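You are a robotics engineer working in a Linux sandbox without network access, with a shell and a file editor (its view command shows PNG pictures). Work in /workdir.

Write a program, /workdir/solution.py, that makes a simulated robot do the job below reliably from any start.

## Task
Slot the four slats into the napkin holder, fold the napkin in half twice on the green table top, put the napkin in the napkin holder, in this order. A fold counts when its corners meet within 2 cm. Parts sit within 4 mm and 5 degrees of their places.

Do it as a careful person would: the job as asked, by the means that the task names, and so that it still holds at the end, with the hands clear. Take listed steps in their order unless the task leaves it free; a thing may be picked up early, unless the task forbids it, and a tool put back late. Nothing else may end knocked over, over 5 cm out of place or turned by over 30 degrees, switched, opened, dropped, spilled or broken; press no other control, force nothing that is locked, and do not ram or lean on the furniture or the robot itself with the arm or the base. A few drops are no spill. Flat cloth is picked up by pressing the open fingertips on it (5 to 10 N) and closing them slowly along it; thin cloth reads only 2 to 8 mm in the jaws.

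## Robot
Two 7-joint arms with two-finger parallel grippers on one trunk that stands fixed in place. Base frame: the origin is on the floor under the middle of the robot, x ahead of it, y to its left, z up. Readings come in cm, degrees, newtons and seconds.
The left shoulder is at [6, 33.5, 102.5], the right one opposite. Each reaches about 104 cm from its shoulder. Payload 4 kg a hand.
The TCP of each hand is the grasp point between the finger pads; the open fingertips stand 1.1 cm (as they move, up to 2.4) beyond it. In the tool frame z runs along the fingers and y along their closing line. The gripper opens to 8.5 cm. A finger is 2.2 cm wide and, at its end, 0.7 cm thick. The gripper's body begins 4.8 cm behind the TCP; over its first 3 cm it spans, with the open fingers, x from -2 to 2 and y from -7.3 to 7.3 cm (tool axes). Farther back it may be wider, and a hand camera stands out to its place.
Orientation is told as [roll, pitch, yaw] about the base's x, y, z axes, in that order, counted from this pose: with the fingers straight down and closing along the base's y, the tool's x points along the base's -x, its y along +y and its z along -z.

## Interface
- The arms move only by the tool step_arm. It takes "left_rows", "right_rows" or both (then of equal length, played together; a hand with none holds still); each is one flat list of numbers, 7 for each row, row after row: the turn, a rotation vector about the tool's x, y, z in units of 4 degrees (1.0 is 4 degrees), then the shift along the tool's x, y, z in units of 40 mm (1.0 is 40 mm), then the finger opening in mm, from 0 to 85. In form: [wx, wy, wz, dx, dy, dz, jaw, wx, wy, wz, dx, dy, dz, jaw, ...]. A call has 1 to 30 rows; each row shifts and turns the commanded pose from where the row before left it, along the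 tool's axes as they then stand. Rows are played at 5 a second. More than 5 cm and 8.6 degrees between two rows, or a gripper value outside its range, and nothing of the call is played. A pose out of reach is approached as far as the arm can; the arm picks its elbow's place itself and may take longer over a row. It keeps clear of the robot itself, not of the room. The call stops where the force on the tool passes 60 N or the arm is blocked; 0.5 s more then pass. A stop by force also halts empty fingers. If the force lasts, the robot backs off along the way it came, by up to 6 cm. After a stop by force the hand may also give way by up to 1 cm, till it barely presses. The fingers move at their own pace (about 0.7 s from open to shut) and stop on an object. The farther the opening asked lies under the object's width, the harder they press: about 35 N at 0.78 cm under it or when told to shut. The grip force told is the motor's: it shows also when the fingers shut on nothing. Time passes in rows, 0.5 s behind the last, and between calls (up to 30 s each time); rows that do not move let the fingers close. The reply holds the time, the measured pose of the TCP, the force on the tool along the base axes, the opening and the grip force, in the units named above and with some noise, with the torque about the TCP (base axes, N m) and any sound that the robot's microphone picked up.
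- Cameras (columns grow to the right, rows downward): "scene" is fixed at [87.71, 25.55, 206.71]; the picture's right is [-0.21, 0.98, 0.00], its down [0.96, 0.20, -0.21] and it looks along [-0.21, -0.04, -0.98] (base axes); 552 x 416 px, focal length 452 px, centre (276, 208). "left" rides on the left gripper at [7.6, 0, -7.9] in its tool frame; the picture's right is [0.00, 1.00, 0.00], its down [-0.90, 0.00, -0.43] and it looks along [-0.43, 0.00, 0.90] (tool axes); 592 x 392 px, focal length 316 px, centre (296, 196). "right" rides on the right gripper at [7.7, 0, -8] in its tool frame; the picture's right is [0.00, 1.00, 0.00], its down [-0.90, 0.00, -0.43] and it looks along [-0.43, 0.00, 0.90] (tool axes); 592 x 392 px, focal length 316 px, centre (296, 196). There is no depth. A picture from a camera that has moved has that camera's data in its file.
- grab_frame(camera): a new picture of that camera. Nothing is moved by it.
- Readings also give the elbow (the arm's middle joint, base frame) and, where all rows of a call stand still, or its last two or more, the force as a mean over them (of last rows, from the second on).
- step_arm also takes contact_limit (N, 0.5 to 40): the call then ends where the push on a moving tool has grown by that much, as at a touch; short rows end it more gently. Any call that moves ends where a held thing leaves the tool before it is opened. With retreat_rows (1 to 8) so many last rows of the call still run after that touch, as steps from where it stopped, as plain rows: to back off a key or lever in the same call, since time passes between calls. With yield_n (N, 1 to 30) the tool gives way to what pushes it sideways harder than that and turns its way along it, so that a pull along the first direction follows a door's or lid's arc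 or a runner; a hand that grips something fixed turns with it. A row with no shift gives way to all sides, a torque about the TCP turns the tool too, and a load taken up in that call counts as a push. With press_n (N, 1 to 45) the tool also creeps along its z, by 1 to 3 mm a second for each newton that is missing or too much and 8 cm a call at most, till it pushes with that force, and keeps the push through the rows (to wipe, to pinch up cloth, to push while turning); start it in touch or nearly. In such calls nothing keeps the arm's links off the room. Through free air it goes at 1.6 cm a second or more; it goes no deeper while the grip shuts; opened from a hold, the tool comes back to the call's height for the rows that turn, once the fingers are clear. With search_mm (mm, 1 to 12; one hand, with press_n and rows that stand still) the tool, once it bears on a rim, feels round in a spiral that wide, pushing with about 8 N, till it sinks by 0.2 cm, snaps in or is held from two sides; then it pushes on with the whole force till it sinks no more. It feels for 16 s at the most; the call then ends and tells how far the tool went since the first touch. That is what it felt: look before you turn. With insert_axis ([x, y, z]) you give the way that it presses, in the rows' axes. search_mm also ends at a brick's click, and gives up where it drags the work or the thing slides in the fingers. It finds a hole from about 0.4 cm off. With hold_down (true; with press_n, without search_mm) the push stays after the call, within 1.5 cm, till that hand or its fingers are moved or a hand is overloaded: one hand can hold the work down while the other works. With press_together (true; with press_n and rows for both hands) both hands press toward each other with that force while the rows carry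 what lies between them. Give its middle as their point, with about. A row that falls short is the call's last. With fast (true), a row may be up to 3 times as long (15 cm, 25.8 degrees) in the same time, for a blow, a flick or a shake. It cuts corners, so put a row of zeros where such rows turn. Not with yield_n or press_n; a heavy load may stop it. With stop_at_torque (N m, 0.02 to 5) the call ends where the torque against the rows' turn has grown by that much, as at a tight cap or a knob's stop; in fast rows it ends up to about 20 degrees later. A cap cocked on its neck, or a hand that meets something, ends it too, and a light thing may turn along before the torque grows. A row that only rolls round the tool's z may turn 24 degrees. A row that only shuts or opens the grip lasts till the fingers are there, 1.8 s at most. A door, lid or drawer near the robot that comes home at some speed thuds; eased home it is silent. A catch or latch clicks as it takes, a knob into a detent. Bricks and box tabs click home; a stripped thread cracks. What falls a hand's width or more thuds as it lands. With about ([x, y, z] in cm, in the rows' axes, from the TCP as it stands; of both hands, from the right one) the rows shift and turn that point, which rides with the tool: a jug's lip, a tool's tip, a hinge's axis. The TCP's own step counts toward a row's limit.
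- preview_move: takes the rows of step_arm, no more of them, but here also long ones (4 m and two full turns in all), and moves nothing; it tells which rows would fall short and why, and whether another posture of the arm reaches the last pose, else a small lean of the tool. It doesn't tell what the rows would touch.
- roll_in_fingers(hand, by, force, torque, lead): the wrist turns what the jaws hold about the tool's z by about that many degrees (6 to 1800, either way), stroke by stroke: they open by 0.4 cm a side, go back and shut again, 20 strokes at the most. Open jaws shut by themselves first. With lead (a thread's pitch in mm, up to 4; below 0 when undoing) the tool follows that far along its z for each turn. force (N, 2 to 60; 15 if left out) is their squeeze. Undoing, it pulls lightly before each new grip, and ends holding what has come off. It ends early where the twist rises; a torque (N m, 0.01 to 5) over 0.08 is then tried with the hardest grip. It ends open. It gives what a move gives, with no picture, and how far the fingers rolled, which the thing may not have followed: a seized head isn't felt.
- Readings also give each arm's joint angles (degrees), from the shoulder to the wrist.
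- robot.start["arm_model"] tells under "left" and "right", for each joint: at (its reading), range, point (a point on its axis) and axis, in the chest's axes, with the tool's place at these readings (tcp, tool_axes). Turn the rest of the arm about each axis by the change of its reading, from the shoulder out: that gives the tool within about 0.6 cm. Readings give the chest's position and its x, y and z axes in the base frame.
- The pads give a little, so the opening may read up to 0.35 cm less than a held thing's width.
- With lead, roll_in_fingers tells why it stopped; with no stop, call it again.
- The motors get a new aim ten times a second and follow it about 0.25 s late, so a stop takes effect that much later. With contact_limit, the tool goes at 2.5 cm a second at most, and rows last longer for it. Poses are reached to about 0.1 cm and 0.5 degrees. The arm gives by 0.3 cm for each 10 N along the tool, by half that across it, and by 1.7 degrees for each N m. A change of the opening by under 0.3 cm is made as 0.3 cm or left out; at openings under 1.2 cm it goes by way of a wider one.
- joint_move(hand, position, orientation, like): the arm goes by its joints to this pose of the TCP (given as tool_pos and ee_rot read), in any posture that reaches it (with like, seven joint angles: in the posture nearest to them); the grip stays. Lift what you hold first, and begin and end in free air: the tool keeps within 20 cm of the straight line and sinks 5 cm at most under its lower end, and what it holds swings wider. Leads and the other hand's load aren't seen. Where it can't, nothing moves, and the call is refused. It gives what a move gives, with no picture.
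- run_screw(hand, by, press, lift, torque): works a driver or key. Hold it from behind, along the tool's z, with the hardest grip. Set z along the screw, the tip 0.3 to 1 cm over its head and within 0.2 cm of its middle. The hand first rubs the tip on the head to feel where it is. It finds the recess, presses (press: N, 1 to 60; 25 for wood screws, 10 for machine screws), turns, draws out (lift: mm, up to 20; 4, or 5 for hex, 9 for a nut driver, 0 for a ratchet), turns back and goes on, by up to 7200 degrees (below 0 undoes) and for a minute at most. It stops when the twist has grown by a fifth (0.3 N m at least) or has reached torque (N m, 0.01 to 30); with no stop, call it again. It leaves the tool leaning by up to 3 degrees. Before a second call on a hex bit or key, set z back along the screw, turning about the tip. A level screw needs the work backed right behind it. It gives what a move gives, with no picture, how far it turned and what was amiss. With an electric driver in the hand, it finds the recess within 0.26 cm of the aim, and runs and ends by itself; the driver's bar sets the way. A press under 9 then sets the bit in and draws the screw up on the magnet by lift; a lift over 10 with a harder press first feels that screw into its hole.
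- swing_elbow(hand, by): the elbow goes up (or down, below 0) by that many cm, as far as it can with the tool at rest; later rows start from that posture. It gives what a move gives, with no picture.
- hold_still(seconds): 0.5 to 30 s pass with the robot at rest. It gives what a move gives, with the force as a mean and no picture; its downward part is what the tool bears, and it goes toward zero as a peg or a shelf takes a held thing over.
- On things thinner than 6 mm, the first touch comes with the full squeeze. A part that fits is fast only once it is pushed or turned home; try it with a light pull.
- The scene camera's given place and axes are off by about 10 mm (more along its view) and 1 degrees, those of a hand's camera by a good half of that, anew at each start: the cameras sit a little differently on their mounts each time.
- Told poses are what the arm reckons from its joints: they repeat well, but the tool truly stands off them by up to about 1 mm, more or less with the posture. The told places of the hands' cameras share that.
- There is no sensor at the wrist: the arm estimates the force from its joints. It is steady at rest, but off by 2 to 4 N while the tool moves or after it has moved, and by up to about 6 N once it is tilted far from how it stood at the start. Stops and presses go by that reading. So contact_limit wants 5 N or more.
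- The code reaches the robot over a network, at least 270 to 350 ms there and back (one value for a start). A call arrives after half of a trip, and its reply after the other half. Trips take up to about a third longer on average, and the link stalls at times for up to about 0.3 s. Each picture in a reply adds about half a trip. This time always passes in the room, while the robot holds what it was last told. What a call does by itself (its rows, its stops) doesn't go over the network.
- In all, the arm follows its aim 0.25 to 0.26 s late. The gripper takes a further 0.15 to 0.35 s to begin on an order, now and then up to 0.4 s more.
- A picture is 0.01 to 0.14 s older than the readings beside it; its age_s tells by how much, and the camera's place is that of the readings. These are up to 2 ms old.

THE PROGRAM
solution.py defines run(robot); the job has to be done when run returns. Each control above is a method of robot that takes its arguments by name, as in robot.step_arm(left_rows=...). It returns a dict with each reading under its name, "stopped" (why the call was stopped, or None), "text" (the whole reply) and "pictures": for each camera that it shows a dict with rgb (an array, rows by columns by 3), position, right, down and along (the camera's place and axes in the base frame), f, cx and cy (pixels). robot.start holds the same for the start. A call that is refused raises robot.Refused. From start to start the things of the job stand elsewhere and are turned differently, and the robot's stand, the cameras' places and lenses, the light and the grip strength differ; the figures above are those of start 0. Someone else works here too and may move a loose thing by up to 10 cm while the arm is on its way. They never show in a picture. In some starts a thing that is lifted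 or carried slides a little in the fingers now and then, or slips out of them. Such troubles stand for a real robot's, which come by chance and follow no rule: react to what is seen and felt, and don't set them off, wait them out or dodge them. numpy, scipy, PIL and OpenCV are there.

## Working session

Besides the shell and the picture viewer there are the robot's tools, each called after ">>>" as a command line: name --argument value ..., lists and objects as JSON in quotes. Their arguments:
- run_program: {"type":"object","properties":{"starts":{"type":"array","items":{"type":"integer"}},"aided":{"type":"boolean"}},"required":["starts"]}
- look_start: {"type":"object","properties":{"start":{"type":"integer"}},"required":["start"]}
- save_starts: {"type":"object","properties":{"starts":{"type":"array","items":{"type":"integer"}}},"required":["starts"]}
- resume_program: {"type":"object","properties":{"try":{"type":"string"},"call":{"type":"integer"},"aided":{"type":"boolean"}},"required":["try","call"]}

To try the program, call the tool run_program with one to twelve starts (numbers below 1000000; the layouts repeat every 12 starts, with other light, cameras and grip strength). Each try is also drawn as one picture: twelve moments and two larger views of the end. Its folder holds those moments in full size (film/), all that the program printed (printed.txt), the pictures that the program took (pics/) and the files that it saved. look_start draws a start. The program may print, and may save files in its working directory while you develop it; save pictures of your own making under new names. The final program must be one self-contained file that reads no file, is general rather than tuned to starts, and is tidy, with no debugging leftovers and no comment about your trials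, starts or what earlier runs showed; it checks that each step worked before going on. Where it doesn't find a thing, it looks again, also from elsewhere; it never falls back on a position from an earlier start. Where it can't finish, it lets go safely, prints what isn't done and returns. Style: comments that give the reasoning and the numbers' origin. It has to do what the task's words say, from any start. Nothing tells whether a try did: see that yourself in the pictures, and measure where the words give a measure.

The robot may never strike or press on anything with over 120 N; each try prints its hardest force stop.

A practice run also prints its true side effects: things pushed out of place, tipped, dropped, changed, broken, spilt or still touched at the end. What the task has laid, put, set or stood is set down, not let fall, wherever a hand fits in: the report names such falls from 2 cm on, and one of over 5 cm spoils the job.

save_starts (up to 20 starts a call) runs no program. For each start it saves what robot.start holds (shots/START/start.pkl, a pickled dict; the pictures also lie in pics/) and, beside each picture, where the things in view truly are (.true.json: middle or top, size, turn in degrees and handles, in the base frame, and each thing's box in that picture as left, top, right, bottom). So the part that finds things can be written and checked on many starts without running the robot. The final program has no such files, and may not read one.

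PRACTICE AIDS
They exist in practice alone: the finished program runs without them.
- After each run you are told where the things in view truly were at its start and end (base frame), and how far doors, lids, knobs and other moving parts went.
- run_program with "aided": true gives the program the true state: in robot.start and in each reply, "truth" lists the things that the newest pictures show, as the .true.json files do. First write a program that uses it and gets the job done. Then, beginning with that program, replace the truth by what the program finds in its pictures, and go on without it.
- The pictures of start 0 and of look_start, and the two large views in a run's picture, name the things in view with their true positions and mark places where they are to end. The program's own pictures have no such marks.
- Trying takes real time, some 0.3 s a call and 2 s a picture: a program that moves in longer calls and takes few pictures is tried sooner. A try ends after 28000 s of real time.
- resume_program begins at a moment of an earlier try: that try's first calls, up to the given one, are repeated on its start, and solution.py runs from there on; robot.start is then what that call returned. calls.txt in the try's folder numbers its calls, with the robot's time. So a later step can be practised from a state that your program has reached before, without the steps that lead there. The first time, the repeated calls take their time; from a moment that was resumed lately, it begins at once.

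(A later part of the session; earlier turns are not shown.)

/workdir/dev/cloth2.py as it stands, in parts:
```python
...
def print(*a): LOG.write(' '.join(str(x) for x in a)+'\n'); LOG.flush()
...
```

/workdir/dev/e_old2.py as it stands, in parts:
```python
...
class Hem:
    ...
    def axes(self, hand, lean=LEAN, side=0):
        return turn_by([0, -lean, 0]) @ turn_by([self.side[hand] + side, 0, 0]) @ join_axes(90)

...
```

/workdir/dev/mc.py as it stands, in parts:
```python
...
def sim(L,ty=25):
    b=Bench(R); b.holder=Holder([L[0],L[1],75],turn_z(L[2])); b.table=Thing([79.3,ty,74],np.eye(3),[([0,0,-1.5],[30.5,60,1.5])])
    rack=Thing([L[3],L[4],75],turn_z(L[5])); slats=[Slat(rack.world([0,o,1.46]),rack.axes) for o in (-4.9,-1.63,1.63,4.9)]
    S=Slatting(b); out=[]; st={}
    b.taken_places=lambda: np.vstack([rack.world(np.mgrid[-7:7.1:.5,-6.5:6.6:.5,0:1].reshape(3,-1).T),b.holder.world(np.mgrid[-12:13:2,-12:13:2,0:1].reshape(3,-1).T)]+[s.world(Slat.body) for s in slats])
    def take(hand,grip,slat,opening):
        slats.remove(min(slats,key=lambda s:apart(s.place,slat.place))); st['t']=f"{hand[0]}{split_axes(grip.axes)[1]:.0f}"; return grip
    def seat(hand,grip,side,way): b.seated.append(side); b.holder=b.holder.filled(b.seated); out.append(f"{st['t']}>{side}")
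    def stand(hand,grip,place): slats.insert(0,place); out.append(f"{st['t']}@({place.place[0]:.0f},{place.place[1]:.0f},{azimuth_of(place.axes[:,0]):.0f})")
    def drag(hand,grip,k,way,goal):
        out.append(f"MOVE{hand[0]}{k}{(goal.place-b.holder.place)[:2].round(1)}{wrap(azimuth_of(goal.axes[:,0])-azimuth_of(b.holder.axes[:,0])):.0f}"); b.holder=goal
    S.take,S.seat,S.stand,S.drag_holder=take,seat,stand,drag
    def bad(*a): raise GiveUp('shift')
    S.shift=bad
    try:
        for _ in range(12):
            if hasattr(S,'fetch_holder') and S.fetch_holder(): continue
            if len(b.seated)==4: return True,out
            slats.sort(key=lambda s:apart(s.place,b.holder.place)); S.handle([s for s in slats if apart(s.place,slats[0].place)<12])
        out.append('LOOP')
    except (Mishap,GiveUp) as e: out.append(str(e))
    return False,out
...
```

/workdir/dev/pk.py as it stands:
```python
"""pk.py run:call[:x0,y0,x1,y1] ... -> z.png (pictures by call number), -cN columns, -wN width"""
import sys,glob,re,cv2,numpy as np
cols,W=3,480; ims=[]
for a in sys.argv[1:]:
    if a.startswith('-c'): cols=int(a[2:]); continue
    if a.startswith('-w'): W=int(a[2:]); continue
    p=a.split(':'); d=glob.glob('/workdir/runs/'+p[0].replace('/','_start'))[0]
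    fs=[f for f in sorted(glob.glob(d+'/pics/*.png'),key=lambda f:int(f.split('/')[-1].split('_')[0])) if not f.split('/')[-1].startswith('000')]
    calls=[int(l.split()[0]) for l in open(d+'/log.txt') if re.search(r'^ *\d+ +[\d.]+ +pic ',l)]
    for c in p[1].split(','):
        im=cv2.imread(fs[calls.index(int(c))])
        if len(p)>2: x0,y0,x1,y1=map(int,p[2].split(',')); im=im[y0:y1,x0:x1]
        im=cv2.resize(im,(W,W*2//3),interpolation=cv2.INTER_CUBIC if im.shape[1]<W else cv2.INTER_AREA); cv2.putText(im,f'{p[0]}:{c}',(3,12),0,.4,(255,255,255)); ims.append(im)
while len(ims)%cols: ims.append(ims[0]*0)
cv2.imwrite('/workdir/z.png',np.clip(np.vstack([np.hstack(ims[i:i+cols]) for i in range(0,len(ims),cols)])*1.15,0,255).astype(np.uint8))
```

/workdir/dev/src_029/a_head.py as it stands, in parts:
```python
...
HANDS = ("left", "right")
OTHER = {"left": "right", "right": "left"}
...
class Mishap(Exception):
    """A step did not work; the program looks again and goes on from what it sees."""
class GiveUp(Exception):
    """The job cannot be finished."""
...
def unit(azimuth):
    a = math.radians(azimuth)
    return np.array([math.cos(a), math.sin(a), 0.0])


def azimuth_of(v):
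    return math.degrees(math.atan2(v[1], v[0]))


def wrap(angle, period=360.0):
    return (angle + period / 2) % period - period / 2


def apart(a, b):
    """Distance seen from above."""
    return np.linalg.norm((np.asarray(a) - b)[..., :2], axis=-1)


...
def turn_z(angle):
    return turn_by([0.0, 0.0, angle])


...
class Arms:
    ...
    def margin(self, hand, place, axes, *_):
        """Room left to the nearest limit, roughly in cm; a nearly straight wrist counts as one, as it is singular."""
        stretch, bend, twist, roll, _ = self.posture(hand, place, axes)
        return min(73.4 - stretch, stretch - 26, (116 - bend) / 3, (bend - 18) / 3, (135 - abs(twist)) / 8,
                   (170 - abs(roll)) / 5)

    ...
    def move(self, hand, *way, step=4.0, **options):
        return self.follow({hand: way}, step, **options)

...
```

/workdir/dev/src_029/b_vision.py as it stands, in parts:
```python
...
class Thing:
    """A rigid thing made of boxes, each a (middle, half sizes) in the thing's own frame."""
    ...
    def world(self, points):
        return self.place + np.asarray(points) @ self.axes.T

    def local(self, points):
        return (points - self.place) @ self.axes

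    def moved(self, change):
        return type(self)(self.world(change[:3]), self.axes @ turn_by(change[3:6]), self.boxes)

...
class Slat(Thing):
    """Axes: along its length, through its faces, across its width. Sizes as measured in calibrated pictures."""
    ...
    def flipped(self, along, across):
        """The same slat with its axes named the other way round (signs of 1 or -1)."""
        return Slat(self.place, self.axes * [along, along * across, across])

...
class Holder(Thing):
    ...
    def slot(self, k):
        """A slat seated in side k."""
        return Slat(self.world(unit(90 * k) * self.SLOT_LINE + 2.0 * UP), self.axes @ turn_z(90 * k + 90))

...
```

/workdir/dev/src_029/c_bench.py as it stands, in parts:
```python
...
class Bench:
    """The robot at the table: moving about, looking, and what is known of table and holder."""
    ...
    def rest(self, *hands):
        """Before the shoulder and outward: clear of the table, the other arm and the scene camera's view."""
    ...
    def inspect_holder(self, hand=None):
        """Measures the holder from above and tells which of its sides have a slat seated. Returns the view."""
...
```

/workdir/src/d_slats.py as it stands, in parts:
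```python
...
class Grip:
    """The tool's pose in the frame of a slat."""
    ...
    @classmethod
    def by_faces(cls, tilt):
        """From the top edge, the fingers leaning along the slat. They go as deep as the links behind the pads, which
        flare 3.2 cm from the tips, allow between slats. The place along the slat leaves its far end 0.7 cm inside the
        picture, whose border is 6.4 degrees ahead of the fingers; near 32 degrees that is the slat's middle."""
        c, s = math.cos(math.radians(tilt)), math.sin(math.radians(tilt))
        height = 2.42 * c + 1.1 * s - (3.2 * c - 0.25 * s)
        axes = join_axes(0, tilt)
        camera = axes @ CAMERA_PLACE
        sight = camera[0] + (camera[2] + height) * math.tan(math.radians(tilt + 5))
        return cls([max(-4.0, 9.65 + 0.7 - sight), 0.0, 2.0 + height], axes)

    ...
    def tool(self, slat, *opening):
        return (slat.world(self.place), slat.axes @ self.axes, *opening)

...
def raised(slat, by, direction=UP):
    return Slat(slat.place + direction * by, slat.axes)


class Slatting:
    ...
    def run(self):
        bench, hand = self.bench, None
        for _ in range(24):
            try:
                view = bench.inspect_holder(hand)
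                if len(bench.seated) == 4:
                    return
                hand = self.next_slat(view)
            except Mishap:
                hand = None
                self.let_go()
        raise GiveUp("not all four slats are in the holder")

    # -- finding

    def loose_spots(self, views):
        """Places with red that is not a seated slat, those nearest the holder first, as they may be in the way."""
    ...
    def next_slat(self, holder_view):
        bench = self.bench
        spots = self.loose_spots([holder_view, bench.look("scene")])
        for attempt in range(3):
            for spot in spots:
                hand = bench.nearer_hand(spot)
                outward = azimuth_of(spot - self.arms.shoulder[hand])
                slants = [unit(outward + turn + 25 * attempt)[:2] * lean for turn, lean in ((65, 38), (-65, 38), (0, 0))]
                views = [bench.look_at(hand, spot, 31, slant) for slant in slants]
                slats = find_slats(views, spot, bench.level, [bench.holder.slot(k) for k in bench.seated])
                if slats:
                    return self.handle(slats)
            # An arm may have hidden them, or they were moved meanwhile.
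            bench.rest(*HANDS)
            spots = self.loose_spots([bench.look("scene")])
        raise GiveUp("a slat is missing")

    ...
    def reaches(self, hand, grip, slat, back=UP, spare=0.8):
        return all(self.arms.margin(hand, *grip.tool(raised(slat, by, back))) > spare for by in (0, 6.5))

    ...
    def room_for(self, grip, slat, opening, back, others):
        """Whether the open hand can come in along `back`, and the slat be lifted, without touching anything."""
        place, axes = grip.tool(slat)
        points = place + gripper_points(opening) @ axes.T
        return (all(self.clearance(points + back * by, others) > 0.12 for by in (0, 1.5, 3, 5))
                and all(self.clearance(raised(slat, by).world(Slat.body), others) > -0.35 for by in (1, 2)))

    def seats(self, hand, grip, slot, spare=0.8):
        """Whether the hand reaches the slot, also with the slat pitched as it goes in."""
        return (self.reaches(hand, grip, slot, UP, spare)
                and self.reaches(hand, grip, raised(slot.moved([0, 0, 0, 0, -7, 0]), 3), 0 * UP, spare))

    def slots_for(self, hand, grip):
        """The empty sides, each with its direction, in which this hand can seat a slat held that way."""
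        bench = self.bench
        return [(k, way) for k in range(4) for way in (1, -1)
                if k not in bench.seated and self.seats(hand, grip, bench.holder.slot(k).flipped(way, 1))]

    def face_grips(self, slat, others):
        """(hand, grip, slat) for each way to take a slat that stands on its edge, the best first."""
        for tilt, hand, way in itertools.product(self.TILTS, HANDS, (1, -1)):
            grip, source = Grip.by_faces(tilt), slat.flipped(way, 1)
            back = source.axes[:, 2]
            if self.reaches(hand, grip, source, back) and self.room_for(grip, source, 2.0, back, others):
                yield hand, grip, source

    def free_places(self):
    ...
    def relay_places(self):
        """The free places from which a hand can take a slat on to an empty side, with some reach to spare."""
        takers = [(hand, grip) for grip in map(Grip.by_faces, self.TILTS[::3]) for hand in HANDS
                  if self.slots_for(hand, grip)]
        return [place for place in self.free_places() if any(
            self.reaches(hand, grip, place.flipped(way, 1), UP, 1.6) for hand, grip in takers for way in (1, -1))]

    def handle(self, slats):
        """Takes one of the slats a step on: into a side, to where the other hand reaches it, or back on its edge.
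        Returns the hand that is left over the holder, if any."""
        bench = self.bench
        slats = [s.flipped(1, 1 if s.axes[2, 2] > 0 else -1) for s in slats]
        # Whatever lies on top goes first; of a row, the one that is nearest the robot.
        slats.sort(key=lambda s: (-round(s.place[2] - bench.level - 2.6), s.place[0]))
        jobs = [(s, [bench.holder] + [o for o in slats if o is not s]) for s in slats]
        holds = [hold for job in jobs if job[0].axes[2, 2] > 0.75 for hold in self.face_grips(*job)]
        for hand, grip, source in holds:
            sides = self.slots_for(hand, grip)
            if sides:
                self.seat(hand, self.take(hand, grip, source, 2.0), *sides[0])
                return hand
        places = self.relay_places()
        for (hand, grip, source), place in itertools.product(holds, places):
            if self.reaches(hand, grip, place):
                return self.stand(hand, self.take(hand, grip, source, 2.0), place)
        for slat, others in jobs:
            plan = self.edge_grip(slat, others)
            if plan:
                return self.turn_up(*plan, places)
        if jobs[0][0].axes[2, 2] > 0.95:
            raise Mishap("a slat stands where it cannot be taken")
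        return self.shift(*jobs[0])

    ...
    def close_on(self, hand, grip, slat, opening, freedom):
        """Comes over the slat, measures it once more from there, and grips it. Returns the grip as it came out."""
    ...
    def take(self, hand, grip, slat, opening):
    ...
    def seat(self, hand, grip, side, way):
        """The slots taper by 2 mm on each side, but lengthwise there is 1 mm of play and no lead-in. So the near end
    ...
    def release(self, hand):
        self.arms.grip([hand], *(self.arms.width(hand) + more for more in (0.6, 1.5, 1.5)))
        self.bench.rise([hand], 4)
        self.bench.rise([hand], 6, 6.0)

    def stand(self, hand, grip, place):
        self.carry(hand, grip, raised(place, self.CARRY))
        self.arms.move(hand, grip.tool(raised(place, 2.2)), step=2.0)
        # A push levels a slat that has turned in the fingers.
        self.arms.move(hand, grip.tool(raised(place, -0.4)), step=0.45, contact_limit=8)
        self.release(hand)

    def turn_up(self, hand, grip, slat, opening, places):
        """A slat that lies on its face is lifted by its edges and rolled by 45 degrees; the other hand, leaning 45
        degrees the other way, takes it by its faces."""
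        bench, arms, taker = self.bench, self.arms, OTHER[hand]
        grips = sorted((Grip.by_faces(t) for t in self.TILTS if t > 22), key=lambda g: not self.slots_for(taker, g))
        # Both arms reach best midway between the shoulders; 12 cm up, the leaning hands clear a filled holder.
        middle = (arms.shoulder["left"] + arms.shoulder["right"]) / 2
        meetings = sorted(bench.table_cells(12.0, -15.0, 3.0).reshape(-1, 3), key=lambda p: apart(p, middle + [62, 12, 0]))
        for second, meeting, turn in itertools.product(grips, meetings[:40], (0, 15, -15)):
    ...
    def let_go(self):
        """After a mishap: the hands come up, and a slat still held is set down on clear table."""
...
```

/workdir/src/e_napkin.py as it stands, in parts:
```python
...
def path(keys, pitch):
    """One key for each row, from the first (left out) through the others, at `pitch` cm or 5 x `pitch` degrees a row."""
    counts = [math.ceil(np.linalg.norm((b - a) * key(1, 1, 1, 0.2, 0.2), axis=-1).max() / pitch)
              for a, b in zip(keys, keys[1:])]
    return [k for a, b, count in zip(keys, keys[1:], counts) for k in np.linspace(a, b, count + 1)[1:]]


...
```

```bash
cd /workdir; python - <<'E'
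p='src/d_slats.py'; s=open(p).read()
def rep(a,b):
    global s
    assert s.count(a)==1,(s.count(a),a); s=s.replace(a,b)
rep('''    def by_faces(cls, tilt):''','''    def by_faces(cls, tilt, along=None):''')
rep('''        return cls([max(-4.0, 9.65 + 0.7 - sight), 0.0, 2.0 + height], axes)''','''        return cls([along or max(-4.0, 9.65 + 0.7 - sight), 0.0, 2.0 + height], axes)''')
rep('''                view = bench.inspect_holder(hand)
                if len(bench.seated) == 4:
                    return
                hand = self.next_slat(view)
            except Mishap:
                hand = None
                self.let_go()
        raise GiveUp("not all four slats are in the holder")
''','''                view = bench.inspect_holder(hand)
                if bench.seated and not self.within_reach(bench.holder, 0.8):
                    hand = self.fetch_holder()
                elif len(bench.seated) < 4:
                    hand = self.next_slat(view)
                else:
                    return
            except Mishap as mishap:
                hand, reason = None, mishap
                self.let_go()
        raise GiveUp(reason)
''')
rep('''        bench, hand = self.bench, None
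''','''        bench, hand, reason = self.bench, None, "the slats do not stay in the holder"
''')
rep('''        raise GiveUp("a slat is missing")''','''        raise Mishap("a slat is missing")''')
rep('''    def face_grips(self, slat, others):
        """(hand, grip, slat) for each way to take a slat that stands on its edge, the best first."""
        for tilt, hand, way in itertools.product(self.TILTS, HANDS, (1, -1)):
            grip, source = Grip.by_faces(tilt), slat.flipped(way, 1)
            back = source.axes[:, 2]
            if self.reaches(hand, grip, source, back) and self.room_for(grip, source, 2.0, back, others):
                yield hand, grip, source
''','''    def face_grips(self, jobs, along=None):
        """(hand, grip, slat) for each way to take one of the slats that stand on their edge, the best first."""
        for (slat, others), tilt, hand, way in itertools.product(jobs, self.TILTS, HANDS, (1, -1)):
            grip, source = Grip.by_faces(tilt, along), slat.flipped(way, 1)
            back = source.axes[:, 2]
            if back[2] > 0.75 and self.reaches(hand, grip, source, back) and self.room_for(grip, source, 2.0, back, others):
                yield hand, grip, source

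    def within_reach(self, holder, spare):
        """Whether each empty side can be filled, and the hands need not lean onto the slats to lay the napkin in,
        which they would from 86 cm on."""
        ways = list(itertools.product(HANDS, map(Grip.by_faces, self.TILTS[::3]), (1, -1)))
        return max(apart(holder.place, shoulder) for shoulder in self.arms.shoulder.values()) < 87 - spare and all(
            any(self.seats(hand, grip, holder.slot(k).flipped(way, 1), spare) for hand, grip, way in ways)
            for k in range(4) if k not in self.bench.seated)
''')
rep('''        holds = [hold for job in jobs if job[0].axes[2, 2] > 0.75 for hold in self.face_grips(*job)]
        for hand, grip, source in holds:
''','''        for hand, grip, source in self.face_grips(jobs):
''')
rep('''        for (hand, grip, source), place in itertools.product(holds, places):
            if self.reaches(hand, grip, place):
                return self.stand(hand, self.take(hand, grip, source, 2.0), place)
''','''        # A grip near an end reaches further. It would not do for seating, but is firm enough to bring a slat nearer.
        for along in (None, 7.0, -7.0):
            for (hand, grip, source), place in itertools.product(self.face_grips(jobs, along), places):
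                if self.reaches(hand, grip, place):
                    return self.stand(hand, self.take(hand, grip, source, 2.0), place)
''')
rep('''    def turn_up(self''','''    def fetch_holder(self):
        """Takes the holder by a seated slat and slides it within reach, by as little of the 5 cm and 30 degrees that
        count as out of place as will do."""
        bench, holder = self.bench, self.bench.holder
        inward = [holder.axes.T @ unit(azimuth_of(shoulder - holder.place)) for shoulder in self.arms.shoulder.values()]
        changes = [np.r_[way * shift, 0, 0, turn] for way in inward for shift in range(14) for turn in range(-24, 25, 4)]
        for change in sorted(changes, key=lambda c: (np.linalg.norm(c[:3]) / 5) ** 4 + (c[5] / 30) ** 4):
            if not self.within_reach(holder.moved(change), 1.6):
                continue
            for tilt, hand, k, way in itertools.product(self.TILTS, HANDS, bench.seated, (1, -1)):
                grip = Grip.by_faces(tilt)
                slats = [holder.moved(change * share).slot(k).flipped(way, 1) for share in np.linspace(0, 1, 9)]
                if self.reaches(hand, grip, slats[0]) and self.reaches(hand, grip, slats[-1]):
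                    self.drag(hand, grip, slats)
                    bench.holder = holder.moved(change)
                    return hand
        raise GiveUp("the holder stands out of reach")

    def drag(self, hand, grip, slats):
        self.bench.rest(OTHER[hand])
        grip = self.close_on(hand, grip, slats[0], 2.0, [0.1, 0.1, 0.05, 0, 0, 0.5])
        self.arms.move(hand, *map(grip.tool, slats[1:]), step=0.5, contact_limit=20)
        self.release(hand)

    def turn_up(self''')
open(p,'w').write(s)

p='dev/mc.py'; s=open(p).read()
a=s.index('    def drag('); b=s.index('    def bad')
s=s[:a]+'''    S.take,S.seat,S.stand,S.drag=take,seat,stand,lambda *a:0
'''+s[b:]
rep('''            if hasattr(S,'fetch_holder') and S.fetch_holder(): continue
''','''            if b.seated and not S.within_reach(b.holder,0.8):
                H=b.holder; hand=S.fetch_holder(); out.append(f"MOVE{hand[0]}{(b.holder.place-H.place)[:2].round(1)}{wrap(azimuth_of(b.holder.axes[:,0])-azimuth_of(H.axes[:,0])):.0f}"); continue
''')
open(p,'w').write(s)
E
python dev/mc.py 0 0 | grep -E "BAD|of|MOVE"; (python dev/mc.py 100 1 | cut -c1-150 > /tmp/a1 &  python dev/mc.py 60 2 10 | cut -c1-150 > /tmp/a2; wait); cat /tmp/a1; grep -v "^ok" /tmp/a2; grep -c MOVE /tmp/a2
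```

```text
12 of 12
ok  [ 73.8 -10.3   4.5  61.2  58.  -95. ] l30>1 MOVEl[0. 0.]12 l30>2 l46>0 l30@(69,9,15) r22>3 1s
ok  [ 75.5  -7.5   3.7  63.5  53.3 -67. ] l30>1 MOVEl[-1.7  1. ]12 l30>2 l46>0 l50>3 0s
ok  [ 74.6 -10.2   8.1  61.2  57.4 -70.3] l30>1 MOVEl[-0.9 -0.3]8 l30>2 l48>0 l30@(69,9,15) r22>3 1s
ok  [ 71.1  -7.8   1.9  63.8  55.2 -68.8] l30>1 MOVEl[0. 0.]8 l30>2 l40>3 l46>0 0s
ok  [  74.2   -7.4    9.2   63.6   58.3 -113.7] l30>1 MOVEl[0. 0.]8 l30>2 l46>0 l30@(69,12,15) r24>3 1s
ok  [  75.4   -6.8   15.4   68.6   59.5 -128.5] l28>1 MOVEl[0. 0.]4 l30>2 l46>0 l30@(69,12,15) r24>3 1s
BAD [ 71.2  -8.5 -42.1  68.3  58.3 -70.5] l30>1 l30>2 l26>3 a slat stands where it cannot be taken 1s
BAD [ 72.   -6.5 -12.8  69.5  58.5 -66.3] l30>2 l30>3 l26>1 a slat stands where it cannot be taken 0s
ok  [ 71.9 -10.   -7.5  67.4  54.5 -96.6] l30>1 MOVEl[0. 0.]-4 l30>2 l30>3 l30@(81,9,-15) r40>0 1s
ok  [  72.3   -9.    -6.9   69.3   58.8 -115.6] l30>2 MOVEl[0. 0.]-4 l30>3 l28>1 l30@(84,9,-15) r46>0 1s
ok  [ 73.3  -7.9  -7.1  61.2  53.3 -81.3] l30>2 MOVEl[-0.9 -0.4]-4 l30>3 l26>1 l30@(81,12,-15) r46>0 1s
ok  [ 74.5  -7.4  -8.3  65.4  55.8 -73.3] l30>2 MOVEl[0. 0.]-8 l30>3 l26>1 l30@(81,12,-15) r46>0 1s
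ok  [  69.7  -12.8    2.2   65.9   56.  -116.6] l30>1 MOVEl[0. 0.]8 l30>2 l46>0 l50>3 0s
BAD [ 74.3  -5.8  11.9  69.8  57.9 -76. ] l30>1 MOVEl[0. 0.]4 l30>2 l46>0 a slat stands where it cannot be taken 1s
97 of 100
BAD [ 66.4 -11.3  28.3  71.2  60.2 -82.6] l30>0 l30>1 l26>2 a slat stands where it cannot be taken 0s
BAD [ 65.2 -12.6  -6.1  76.3  59.1 -67.4] l30>1 a slat stands where it cannot be taken 1s
BAD [ 71.6  -5.6 -13.2  72.2  62.2 -68.9] l30>2 l30>3 a slat stands where it cannot be taken 1s
BAD [ 74.4 -12.2  27.4  73.9  50.4 -85.7] l30>1 l30>2 l38>0 a slat stands where it cannot be taken 0s
BAD [ 76.   -8.9 -27.3  71.   57.6 -81.5] l30>1 l30>2 l30>3 a slat stands where it cannot be taken 0s
55 of 60
7
```

```bash
cd /workdir; cat > /tmp/t5.py <<'E'
import sys; sys.path.insert(0,'/workdir/dev')
from mc import *
b=Bench(R)
for L in ((68.3,58.3,-70.5),(69.5,58.5,-66.3),(69.8,57.9,-76),(71.2,60.2,-82.6),(73.9,50.4,-85.7),(76.3,59.1,-67.4),(65.1,59.2,-117),(68.5,53.9,-97),(63.8,54.5,-70)):
    rack=Thing([L[0],L[1],75],turn_z(L[2])); s=Slat(rack.world([0,4.9,1.46]),rack.axes)
    o=[]
    for zs in ((0,6.5),(0,)):
        o.append(max((round(float(min(b.arms.margin('left',*Grip.by_faces(t,a).tool(raised(s.flipped(w,1),z))) for z in zs)),1),t,a or 0,w) for t in range(0,54,2) for a in (None,7,-7,8.3,-8.3) for w in (1,-1)))
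    print(L,o)
E
python /tmp/t5.py; grep -h -m1 -A0 "find_slats \[" runs/029_start2[4-7]/log.txt | cut -c1-420
```

```text
(68.3, 58.3, -70.5) [(0.8, 30, 8.3, -1), (1.4, 24, 8.3, -1)]
(69.5, 58.5, -66.3) [(-0.4, 34, 8.3, 1), (0.2, 26, 8.3, 1)]
(69.8, 57.9, -76) [(0.3, 50, 8.3, -1), (0.7, 36, 8.3, -1)]
(71.2, 60.2, -82.6) [(0.3, 52, 7, -1), (0.4, 38, 0, -1)]
(73.9, 50.4, -85.7) [(-0.6, 48, 8.3, -1), (-0.5, 46, 8.3, -1)]
(76.3, 59.1, -67.4) [(-6.9, 40, 8.3, 1), (-6.3, 26, 8.3, 1)]
(65.1, 59.2, -117) [(11.6, 4, -8.3, -1), (12.0, 2, -8.3, -1)]
(68.5, 53.9, -97) [(8.9, 50, 0, -1), (9.0, 40, -8.3, -1)]
(63.8, 54.5, -70) [(6.0, 30, 8.3, 1), (6.8, 22, 8.3, 1)]
  46  109.2 > find_slats [view, view, view] [64.0, 53.67, 75.99] 73.99 []
--
  73  168.0 > find_slats [view, view, view] [61.33, 59.33, 76.07] 74.07 []
--
  45  101.6 > find_slats [view, view, view] [68.26, 56.19, 76.02] 74.02 []
--
  45  104.2 > find_slats [view, view, view] [68.68, 58.81, 76.1] 74.10 []
```

```bash
cd /workdir; python - <<'E'
p='src/d_slats.py'; s=open(p).read()
def rep(a,b):
    global s
    assert s.count(a)==1,(s.count(a),a); s=s.replace(a,b)
rep('''    def by_faces(cls, tilt, along=None):''','''    def by_faces(cls, tilt):''')
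rep('''along or max(-4.0''','''max(-4.0''')
a=s.index('    def face_grips'); b=s.index('    def within_reach')
s=s[:a]+'''    def face_grips(self, slat):
        """(hand, grip, slat) for each way in which a hand reaches a slat that stands on its edge, the best first."""
        ways = [(hand, Grip.by_faces(tilt), slat.flipped(way, 1))
                for tilt, hand, way in itertools.product(self.TILTS, HANDS, (1, -1))]
        return [way for way in ways if slat.axes[2, 2] > 0.75 and self.reaches(*way, slat.axes[:, 2])]

'''+s[b:]
a=s.index('        for hand, grip, source in self.face_grips(jobs):'); b=s.index('        for slat, others in jobs:\n            plan')
s=s[:a]+'''        holds = [(hand, grip, source) for slat, others in jobs for hand, grip, source in self.face_grips(slat)
                 if self.room_for(grip, source, 2.0, slat.axes[:, 2], others)]
        for hand, grip, source in holds:
            # If the last slat of the row is out of reach, the first one draws the rack nearer while it still can.
            row = [s for s in slats if (np.abs(source.local(s.place)) < [2.5, 11, 0.4]).all()]
            if not all(map(self.face_grips, row)):
                inward = unit(azimuth_of(self.arms.shoulder[hand] - source.place))
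                return self.drag(hand, grip, [source, raised(source, 2.2, inward)])
            sides = self.slots_for(hand, grip)
            if sides:
                self.seat(hand, self.take(hand, grip, source, 2.0), *sides[0])
                return hand
        places = self.relay_places()
        for (hand, grip, source), place in itertools.product(holds, places):
            if self.reaches(hand, grip, place):
                return self.stand(hand, self.take(hand, grip, source, 2.0), place)
'''+s[b:]
open(p,'w').write(s)
p='dev/mc.py'; s=open(p).read()
rep('''    S.take,S.seat,S.stand,S.drag=take,seat,stand,lambda *a:0
''','''    def drag(hand,grip,w):
        if len(w)==2:
            out.append('MOVErack'); d=w[1].place-w[0].place; rack.place+=d
            for q in slats: q.place=q.place+d
    S.take,S.seat,S.stand,S.drag=take,seat,stand,drag
''')
open(p,'w').write(s)
E
python dev/mc.py 0 0 | grep -E "BAD|of|MOVE"; (python dev/mc.py 150 1 | cut -c1-150 > /tmp/a1 &  python dev/mc.py 120 2 10 | cut -c1-150 > /tmp/a2; wait); grep -E "BAD|rack| of " /tmp/a1 /tmp/a2
```

```text
12 of 12
/tmp/a1:ok  [ 71.2  -8.5 -42.1  68.3  58.3 -70.5] MOVErack l30>1 l30>2 l26>3 l30@(63,12,45) r28>0 3s
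/tmp/a1:ok  [ 72.   -6.5 -12.8  69.5  58.5 -66.3] MOVErack l30>2 l30>3 l26>1 l28@(81,12,-15) r46>0 2s
/tmp/a1:ok  [ 74.3  -5.8  11.9  69.8  57.9 -76. ] MOVErack l30>1 MOVEl[0. 0.]4 l30>2 l46>0 l30@(75,15,15) l48>3 3s
/tmp/a1:150 of 150
/tmp/a2:ok  [ 66.4 -11.3  28.3  71.2  60.2 -82.6] MOVErack l30>0 l30>1 l26>2 l30@(66,12,15) r22>3 2s
/tmp/a2:ok  [ 65.2 -12.6  -6.1  76.3  59.1 -67.4] MOVErack MOVErack MOVErack MOVErack l30>1 l30>2 l30>3 l30@(78,6,-15) r30>0 3s
/tmp/a2:ok  [ 71.6  -5.6 -13.2  72.2  62.2 -68.9] MOVErack MOVErack MOVErack l30>2 l30>3 l24>1 l30@(66,18,15) r36>0 3s
/tmp/a2:ok  [ 74.4 -12.2  27.4  73.9  50.4 -85.7] MOVErack l30>1 l30>2 l38>0 l30@(69,9,15) r28>3 2s
/tmp/a2:ok  [ 76.   -8.9 -27.3  71.   57.6 -81.5] MOVErack l30>1 l30>2 l30>3 l30@(60,6,75) r32>0 2s
/tmp/a2:ok  [ 75.2  -6.8 -31.9  67.6  60.9 -68.9] MOVErack l30>1 l30>2 l28>3 l30@(57,6,75) r30>0 2s
/tmp/a2:ok  [ 62.  -10.  -38.   69.5  56.7 -68.6] MOVErack l30>2 l22>1 l22>3 l30@(81,6,-15) r36>0 3s
/tmp/a2:120 of 120
```

```bash
cd /workdir; grep -n -E "!!|> take|> carry|pic " runs/029_start24/log.txt | sed -E 's/(si|na|sl)\[[^]]*\][-0-9.]+\/[0-9.]+ ?//g' | cut -c1-170 | tail -32 | head -24; ls runs/029_start24/film
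```

```text
155: 120  272.7 pic left N[[54.5,32.6,74.1],[49.9,10.5,74.1],[82.2,10.1,74.1],[74.9,25.0,74.1]] top77.7 
159: 120  272.7   > take left G[0.2, 0.0, 2.0][0.0, 30.0, 0.0] S[65.6, 52.75, 76.56] y53.8 p0.0 r-0.0 sNone 2.00
162: 123  278.2       pic left N[[54.5,32.6,74.1],[49.9,10.5,74.1],[82.2,10.1,74.1],[74.9,25.0,74.1]] top77.7 
171: 127  287.0     > carry left G[0.24, -0.0, 2.03][0.0, 29.9, 0.0] S[63.4, -0.22, 82.99] y17.0 p-0.0 r-0.0 sNone
173: 130  293.3     pic left N[[54.5,32.6,74.1],[49.9,10.5,74.1],[82.2,10.1,74.1],[74.9,25.0,74.1]] top77.7
184: 138  309.2   pic left N[[54.5,32.6,74.1],[49.9,10.5,74.1],[82.2,10.1,74.1],[74.9,25.0,74.1]] top77.7
192: 139  309.2 pic scene N[[54.5,32.6,74.1],[49.9,10.5,74.1],[82.2,10.1,74.1],[74.9,25.0,74.1]] top77.7
196: 142  317.1 pic left N[[54.5,32.6,74.1],[49.9,10.5,74.1],[82.2,10.1,74.1],[74.9,25.0,74.1]] top77.7
199: 146  327.4 pic left N[[54.5,32.6,74.1],[49.9,10.5,74.1],[82.2,10.1,74.1],[74.9,25.0,74.1]] top77.7 
201: 149  332.6 pic left N[[54.5,32.6,74.1],[49.9,10.5,74.1],[82.2,10.1,74.1],[74.9,25.0,74.1]] top77.7
205: 152  341.6 pic left N[[54.5,32.6,74.1],[49.9,10.5,74.1],[82.2,10.1,74.1],[74.9,25.0,74.1]] top77.7 
208: 156  352.1 pic left N[[54.5,32.6,74.1],[49.9,10.5,74.1],[82.2,10.1,74.1],[74.9,25.0,74.1]] top77.7 
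210: 159  357.0 pic left N[[54.5,32.6,74.1],[49.9,10.5,74.1],[82.2,10.1,74.1],[74.9,25.0,74.1]] top77.7 
214: 159  357.0   > take left G[0.2, 0.0, 2.0][0.0, 30.0, 0.0] S[68.32, 50.74, 76.37] y53.7 p-0.0 r0.0 sNone 2.00
217: 162  362.4       pic left N[[54.5,32.6,74.1],[49.9,10.5,74.1],[82.2,10.1,74.1],[74.9,25.0,74.1]] top77.7 
226: 166  371.3     > carry left G[0.19, 0.0, 1.99][0.0, 30.2, 0.0] S[56.39, -13.35, 82.99] y-72.7 p0.0 r0.0 sNone
228: 169  379.3     pic left N[[54.5,32.6,74.1],[49.9,10.5,74.1],[82.2,10.1,74.1],[74.9,25.0,74.1]] top77.7
239: 177  394.4   pic left N[[54.5,32.6,74.1],[49.9,10.5,74.1],[82.2,10.1,74.1],[74.9,25.0,74.1]] top77.7
247: 178  394.4 pic scene N[[54.5,32.6,74.1],[49.9,10.5,74.1],[82.2,10.1,74.1],[74.9,25.0,74.1]] top77.7
251: 181  401.0 pic left N[[54.5,32.6,74.1],[49.9,10.5,74.1],[82.2,10.1,74.1],[74.9,25.0,74.1]] top77.7
254: 185  411.4 pic left N[[54.5,32.6,74.1],[49.9,10.5,74.1],[82.2,10.1,74.1],[74.9,25.0,74.1]] top77.7 
256: 188  416.8 pic left N[[54.5,32.6,74.1],[49.9,10.5,74.1],[82.2,10.1,74.1],[74.9,25.0,74.1]] top77.7
260: 190  421.9 pic scene N[[54.5,32.6,74.1],[49.9,10.5,74.1],[82.2,10.1,74.1],[74.9,25.0,74.1]] top77.7 
264: 193  429.3 pic left N[[54.5,32.6,74.1],[49.9,10.5,74.1],[82.2,10.1,74.1],[74.9,25.0,74.1]] top77.7
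00_0s.png
01_24s.png
02_62s.png
03_81s.png
04_108s.png
05_138s.png
06_195s.png
07_242s.png
08_303s.png
09_370s.png
10_450s.png
11_475s.png
```

```bash
cd /workdir; grep -n -E "!!|> take|> carry|pic |mv" runs/029_start24/log.txt | sed -E 's/(si|na|sl)\[[^]]*\][-0-9.]+\/[0-9.]+ ?//g; s/ +/ /g' | awk '$2>=80 && $2<=108' | cut -c1-230; python dev/pk.py -c3 -w560 029/24:139,142,146,149,188,193
```

```text
100: 81 190.9 pic left N[[54.5,32.6,74.1],[49.9,10.5,74.1],[82.2,10.1,74.1],[74.9,25.0,74.1]] top77.7 
104: 81 190.9 > take left G[0.2, 0.0, 2.0][0.0, 30.0, 0.0] S[62.81, 54.78, 76.47] y53.8 p-0.3 r0.0 sNone 2.00
106: 82 195.1 mv 10 l[63.0,54.97,85.0][54,18,24] F[-0.7,-0.6,1.4] w6.52 j[-9,22,-35]
107: 84 196.5 pic left N[[54.5,32.6,74.1],[49.9,10.5,74.1],[82.2,10.1,74.1],[74.9,25.0,74.1]] top77.7 
109: 85 198.8 mv 4 l[62.85,54.91,82.19][53,17,24] F[-1.8,-1.1,0.7] w2.04 j[-10,18,-34]
110: 86 201.2 mv 5 l[62.92,54.84,78.46][54,18,24] F[-0.4,-0.6,2.8] w2.04 j[-11,13,-35] contact_limit=9
111: 87 203.1 mv 3 l[62.91,54.85,78.46][54,18,24] F[-0.5,-0.7,3.0] w0.88 j[-11,13,-35]
113: 88 204.7 mv 4 l[62.95,54.81,85.16][54,18,24] F[0.7,-1.9,1.1] w0.88 j[-9,22,-34]
116: 88 204.7 > carry left G[0.21, -0.0, 1.97][0.0, 30.1, 0.0] S[76.42, -7.39, 82.99] y-73.2 p-0.0 r-0.0 sNone
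117: 89 211.2 mv 28 l[76.68,-7.45,84.97][-73,9,-29] F[0.3,0.6,1.1] w0.88 j[-4,64,54]
118: 91 212.6 pic left N[[54.5,32.6,74.1],[49.9,10.5,74.1],[82.2,10.1,74.1],[74.9,25.0,74.1]] top77.7
121: 92 214.5 mv 2 l[76.43,-7.35,83.99][-73,11,-36] F[0.8,1.3,-0.3] w0.88 j[-7,51,60]
122: 93 219.2 mv 19 l[76.51,-7.45,78.82][-73,9,-29] F[-0.4,0.7,5.0] w0.88 j[-4,56,56] contact_limit=9
123: 94 221.7 mv 3 l[76.5,-7.45,78.81][-73,9,-29] F[1.4,-0.3,0.3] w2.4 j[-4,56,56]
124: 95 223.0 mv 2 l[76.47,-7.42,82.5][-73,9,-29] F[1.3,-1.7,0.3] w2.4 j[-4,59,55]
125: 96 224.5 mv 3 l[76.55,-7.47,88.48][-73,9,-29] F[1.8,-1.2,1.2] w6.0 j[-4,67,53]
128: 97 226.6 mv 5 l[64.99,-7.14,100.64][-66,10,-23] F[1.0,-2.3,-0.1] w8.52 j[-2,62,36]
129: 99 228.0 pic left N[[54.5,32.6,74.1],[49.9,10.5,74.1],[82.2,10.1,74.1],[74.9,25.0,74.1]] top77.7
137: 100 228.0 pic scene N[[54.5,32.6,74.1],[49.9,10.5,74.1],[82.2,10.1,74.1],[74.9,25.0,74.1]] top77.7
140: 101 232.9 mv 14 l[60.94,7.52,94.29][-136,7,11] F[-1.5,-2.7,0.8] w8.52 j[27,78,94]
141: 103 234.4 pic left N[[54.5,32.6,74.1],[49.9,10.5,74.1],[82.2,10.1,74.1],[74.9,25.0,74.1]] top77.7
142: 104 241.9 mv 30 l[65.6,23.53,94.39][81,1,-10] F[-2.0,-1.4,-0.5] w8.48 j[-24,76,-74]
143: 105 243.4 mv 3 l[66.09,25.12,94.41][103,0,-13] F[0.4,-1.4,-0.8] w8.52 j[-29,80,-91]
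144: 107 244.8 pic left N[[54.5,32.6,74.1],[49.9,10.5,74.1],[82.2,10.1,74.1],[74.9,25.0,74.1]] top77.7 
145: 108 248.1 mv 9 l[66.31,11.93,96.6][73,8,25] F[-2.4,-1.4,0.7] w8.48 j[0,90,-94]
```

View /workdir/z.png

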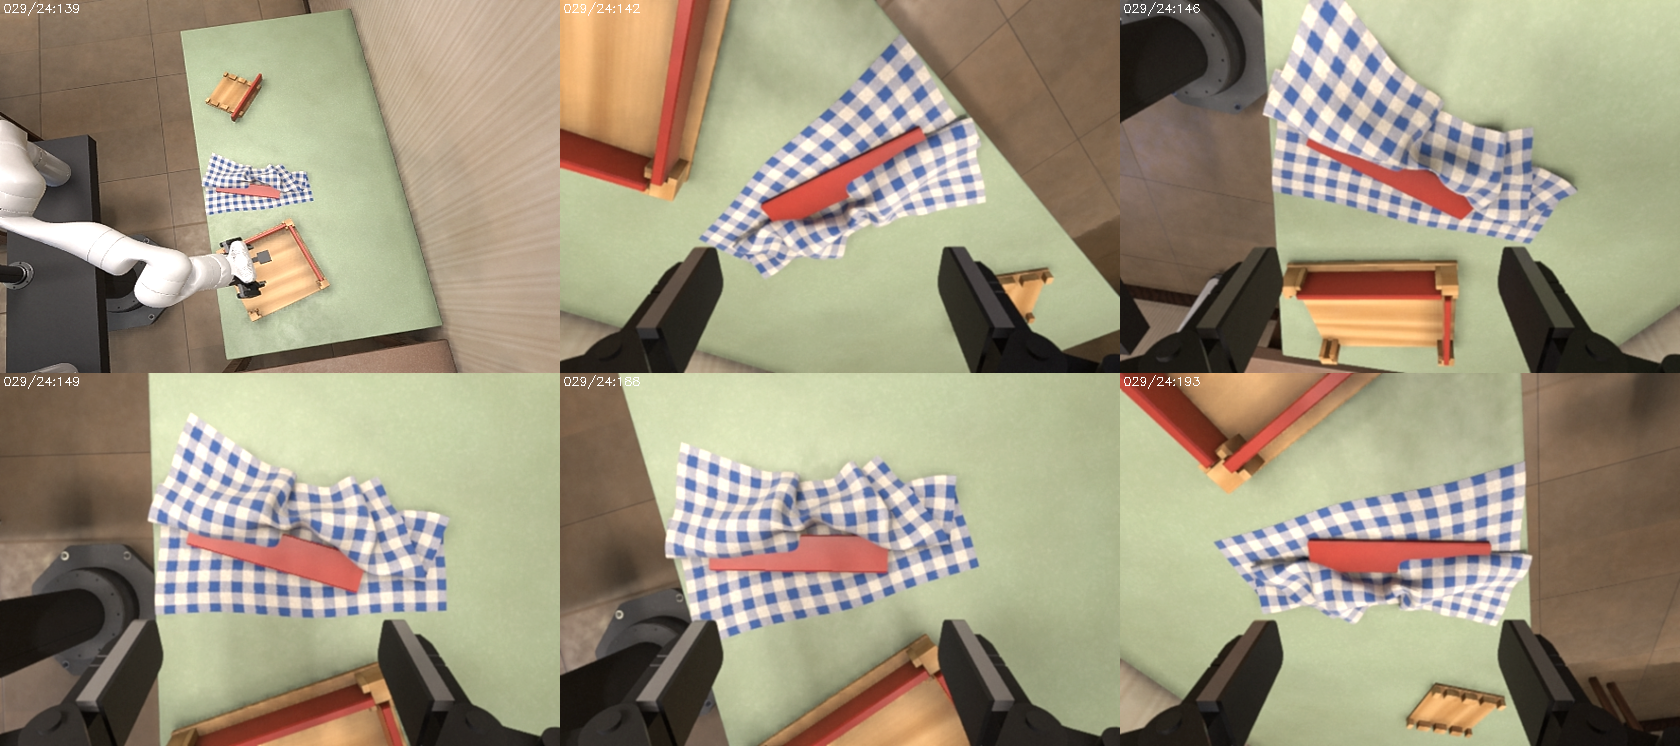

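```bash
cd /workdir; for s in 24 31 33 35; do n=$(grep -m1 -n "slipped" runs/029_start$s/log.txt | cut -d: -f1); sed -n "$((n-6)),$((n+1))p" runs/029_start$s/log.txt | grep -v pic | sed -E 's/ +/ /g' | cut -c1-330; echo; done; grep -n -i -E "slip|fell|left the" runs/029_start24/calls.txt | head
```

```text
 52 123.4 < close_on G[-0.16, -0.0, 2.16][0.0, 31.8, 0.0] cpu0.1
 53 125.0 mv 4 l[59.96,56.49,85.1][54,19,25] F[-1.9,-1.0,-1.0] w0.88 j[-21,15,-22]
 53 125.0 < take G[-0.16, -0.0, 2.16][0.0, 31.8, 0.0] cpu0.1
 53 125.0 > seat left G[-0.16, -0.0, 2.16][0.0, 31.8, 0.0] 0 -1
 53 125.0 > carry left G[-0.16, -0.0, 2.16][0.0, 31.8, 0.0] S[76.43, -7.38, 82.99] y-73.1 p-0.0 r-0.0 sNone
 54 128.5 mv 29 l[67.7,26.73,87.93][-5,15,-1] F[-2.1,-0.7,1.7] w0.0 j[-13,44,9] ## stopped in row 14 (left hand): the held thing left the tool; the commanded pose is now the measured one
 55 130.4 !! Mishap the slat slipped out [handle:933, seat:1020, carry:1011, check_held:996]
 55 130.4 > let_go

 53 125.7 < close_on G[0.19, 0.0, 1.99][0.0, 30.2, 0.0] cpu0.1
 54 127.5 mv 4 l[63.44,54.38,85.01][-97,-4,-30] F[0.7,0.9,-2.0] w0.86 j[-24,97,130]
 54 127.5 < take G[0.19, 0.0, 1.99][0.0, 30.2, 0.0] cpu0.1
 54 127.5 > seat left G[0.19, 0.0, 1.99][0.0, 30.2, 0.0] 1 -1
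 54 127.5 > carry left G[0.19, 0.0, 1.99][0.0, 30.2, 0.0] S[77.13, -1.67, 82.97] y-14.6 p-0.0 r-0.0 sNone
 55 131.5 mv 21 l[73.63,13.67,85.76][-37,20,-13] F[2.2,0.3,-1.4] w0.0 j[-36,41,49] ## stopped in row 16 (left hand): the held thing left the tool; the commanded pose is now the measured one
 56 133.3 !! Mishap the slat slipped out [handle:933, seat:1020, carry:1011, check_held:996]
 56 133.3 > let_go

 142 288.6 < close_on G[0.14, -0.0, 2.07][0.0, 29.8, 0.0] cpu0.1
 143 290.1 mv 4 l[67.67,60.14,85.13][106,-8,29] F[-0.5,-0.1,-0.7] w0.88 j[-15,74,-83]
 143 290.1 < take G[0.14, -0.0, 2.07][0.0, 29.8, 0.0] cpu0.1
 143 290.1 > stand left G[0.14, -0.0, 2.07][0.0, 29.8, 0.0] S[66.25, 9.58, 76.03] y30.0 p0.0 r0.0 sNone
 143 290.1 > carry left G[0.14, -0.0, 2.07][0.0, 29.8, 0.0] S[66.25, 9.58, 83.03] y30.0 p0.0 r0.0 sNone
 144 292.2 mv 19 l[67.31,44.1,85.94][82,2,25] F[-0.4,-0.4,1.1] w0.0 j[-14,60,-70] ## stopped in row 7 (left hand): the held thing left the tool; the commanded pose is now the measured one
 145 294.0 !! Mishap the slat slipped out [handle:941, stand:1054, carry:1011, check_held:996]
 145 294.0 > let_go

 106 235.6 fit S[62.54, 57.89, 76.47] y92.1 p0.2 r-0.0 s[0.59] d [-0.04, 0.02, 0.0]
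 107 238.3 mv 4 l[62.55,58.09,82.22][92,-1,30] F[-1.1,0.4,0.1] w2.0 j[-5,48,-76]
 108 240.7 mv 5 l[62.53,58.17,78.39][92,-1,30] F[-2.3,-0.8,0.0] w2.0 j[-6,44,-77] contact_limit=9
 109 242.5 mv 3 l[62.54,58.15,78.43][92,-1,30] F[-2.4,-0.8,0.2] w0.88 j[-6,44,-77]
 109 242.5 < close_on G[0.27, -0.0, 1.96][0.0, 29.9, 0.0] cpu0.1
 110 244.3 mv 4 l[62.52,58.14,85.08][92,-1,30] F[-2.5,-1.5,-0.8] w0.0 j[-5,50,-75] ## stopped in row 4 (left hand): the held thing left the tool; the commanded pose is now the measured one
 111 246.2 !! Mishap the slat slipped out [next_slat:864, handle:932, take:991, check_held:996]
 111 246.2 > let_go
```

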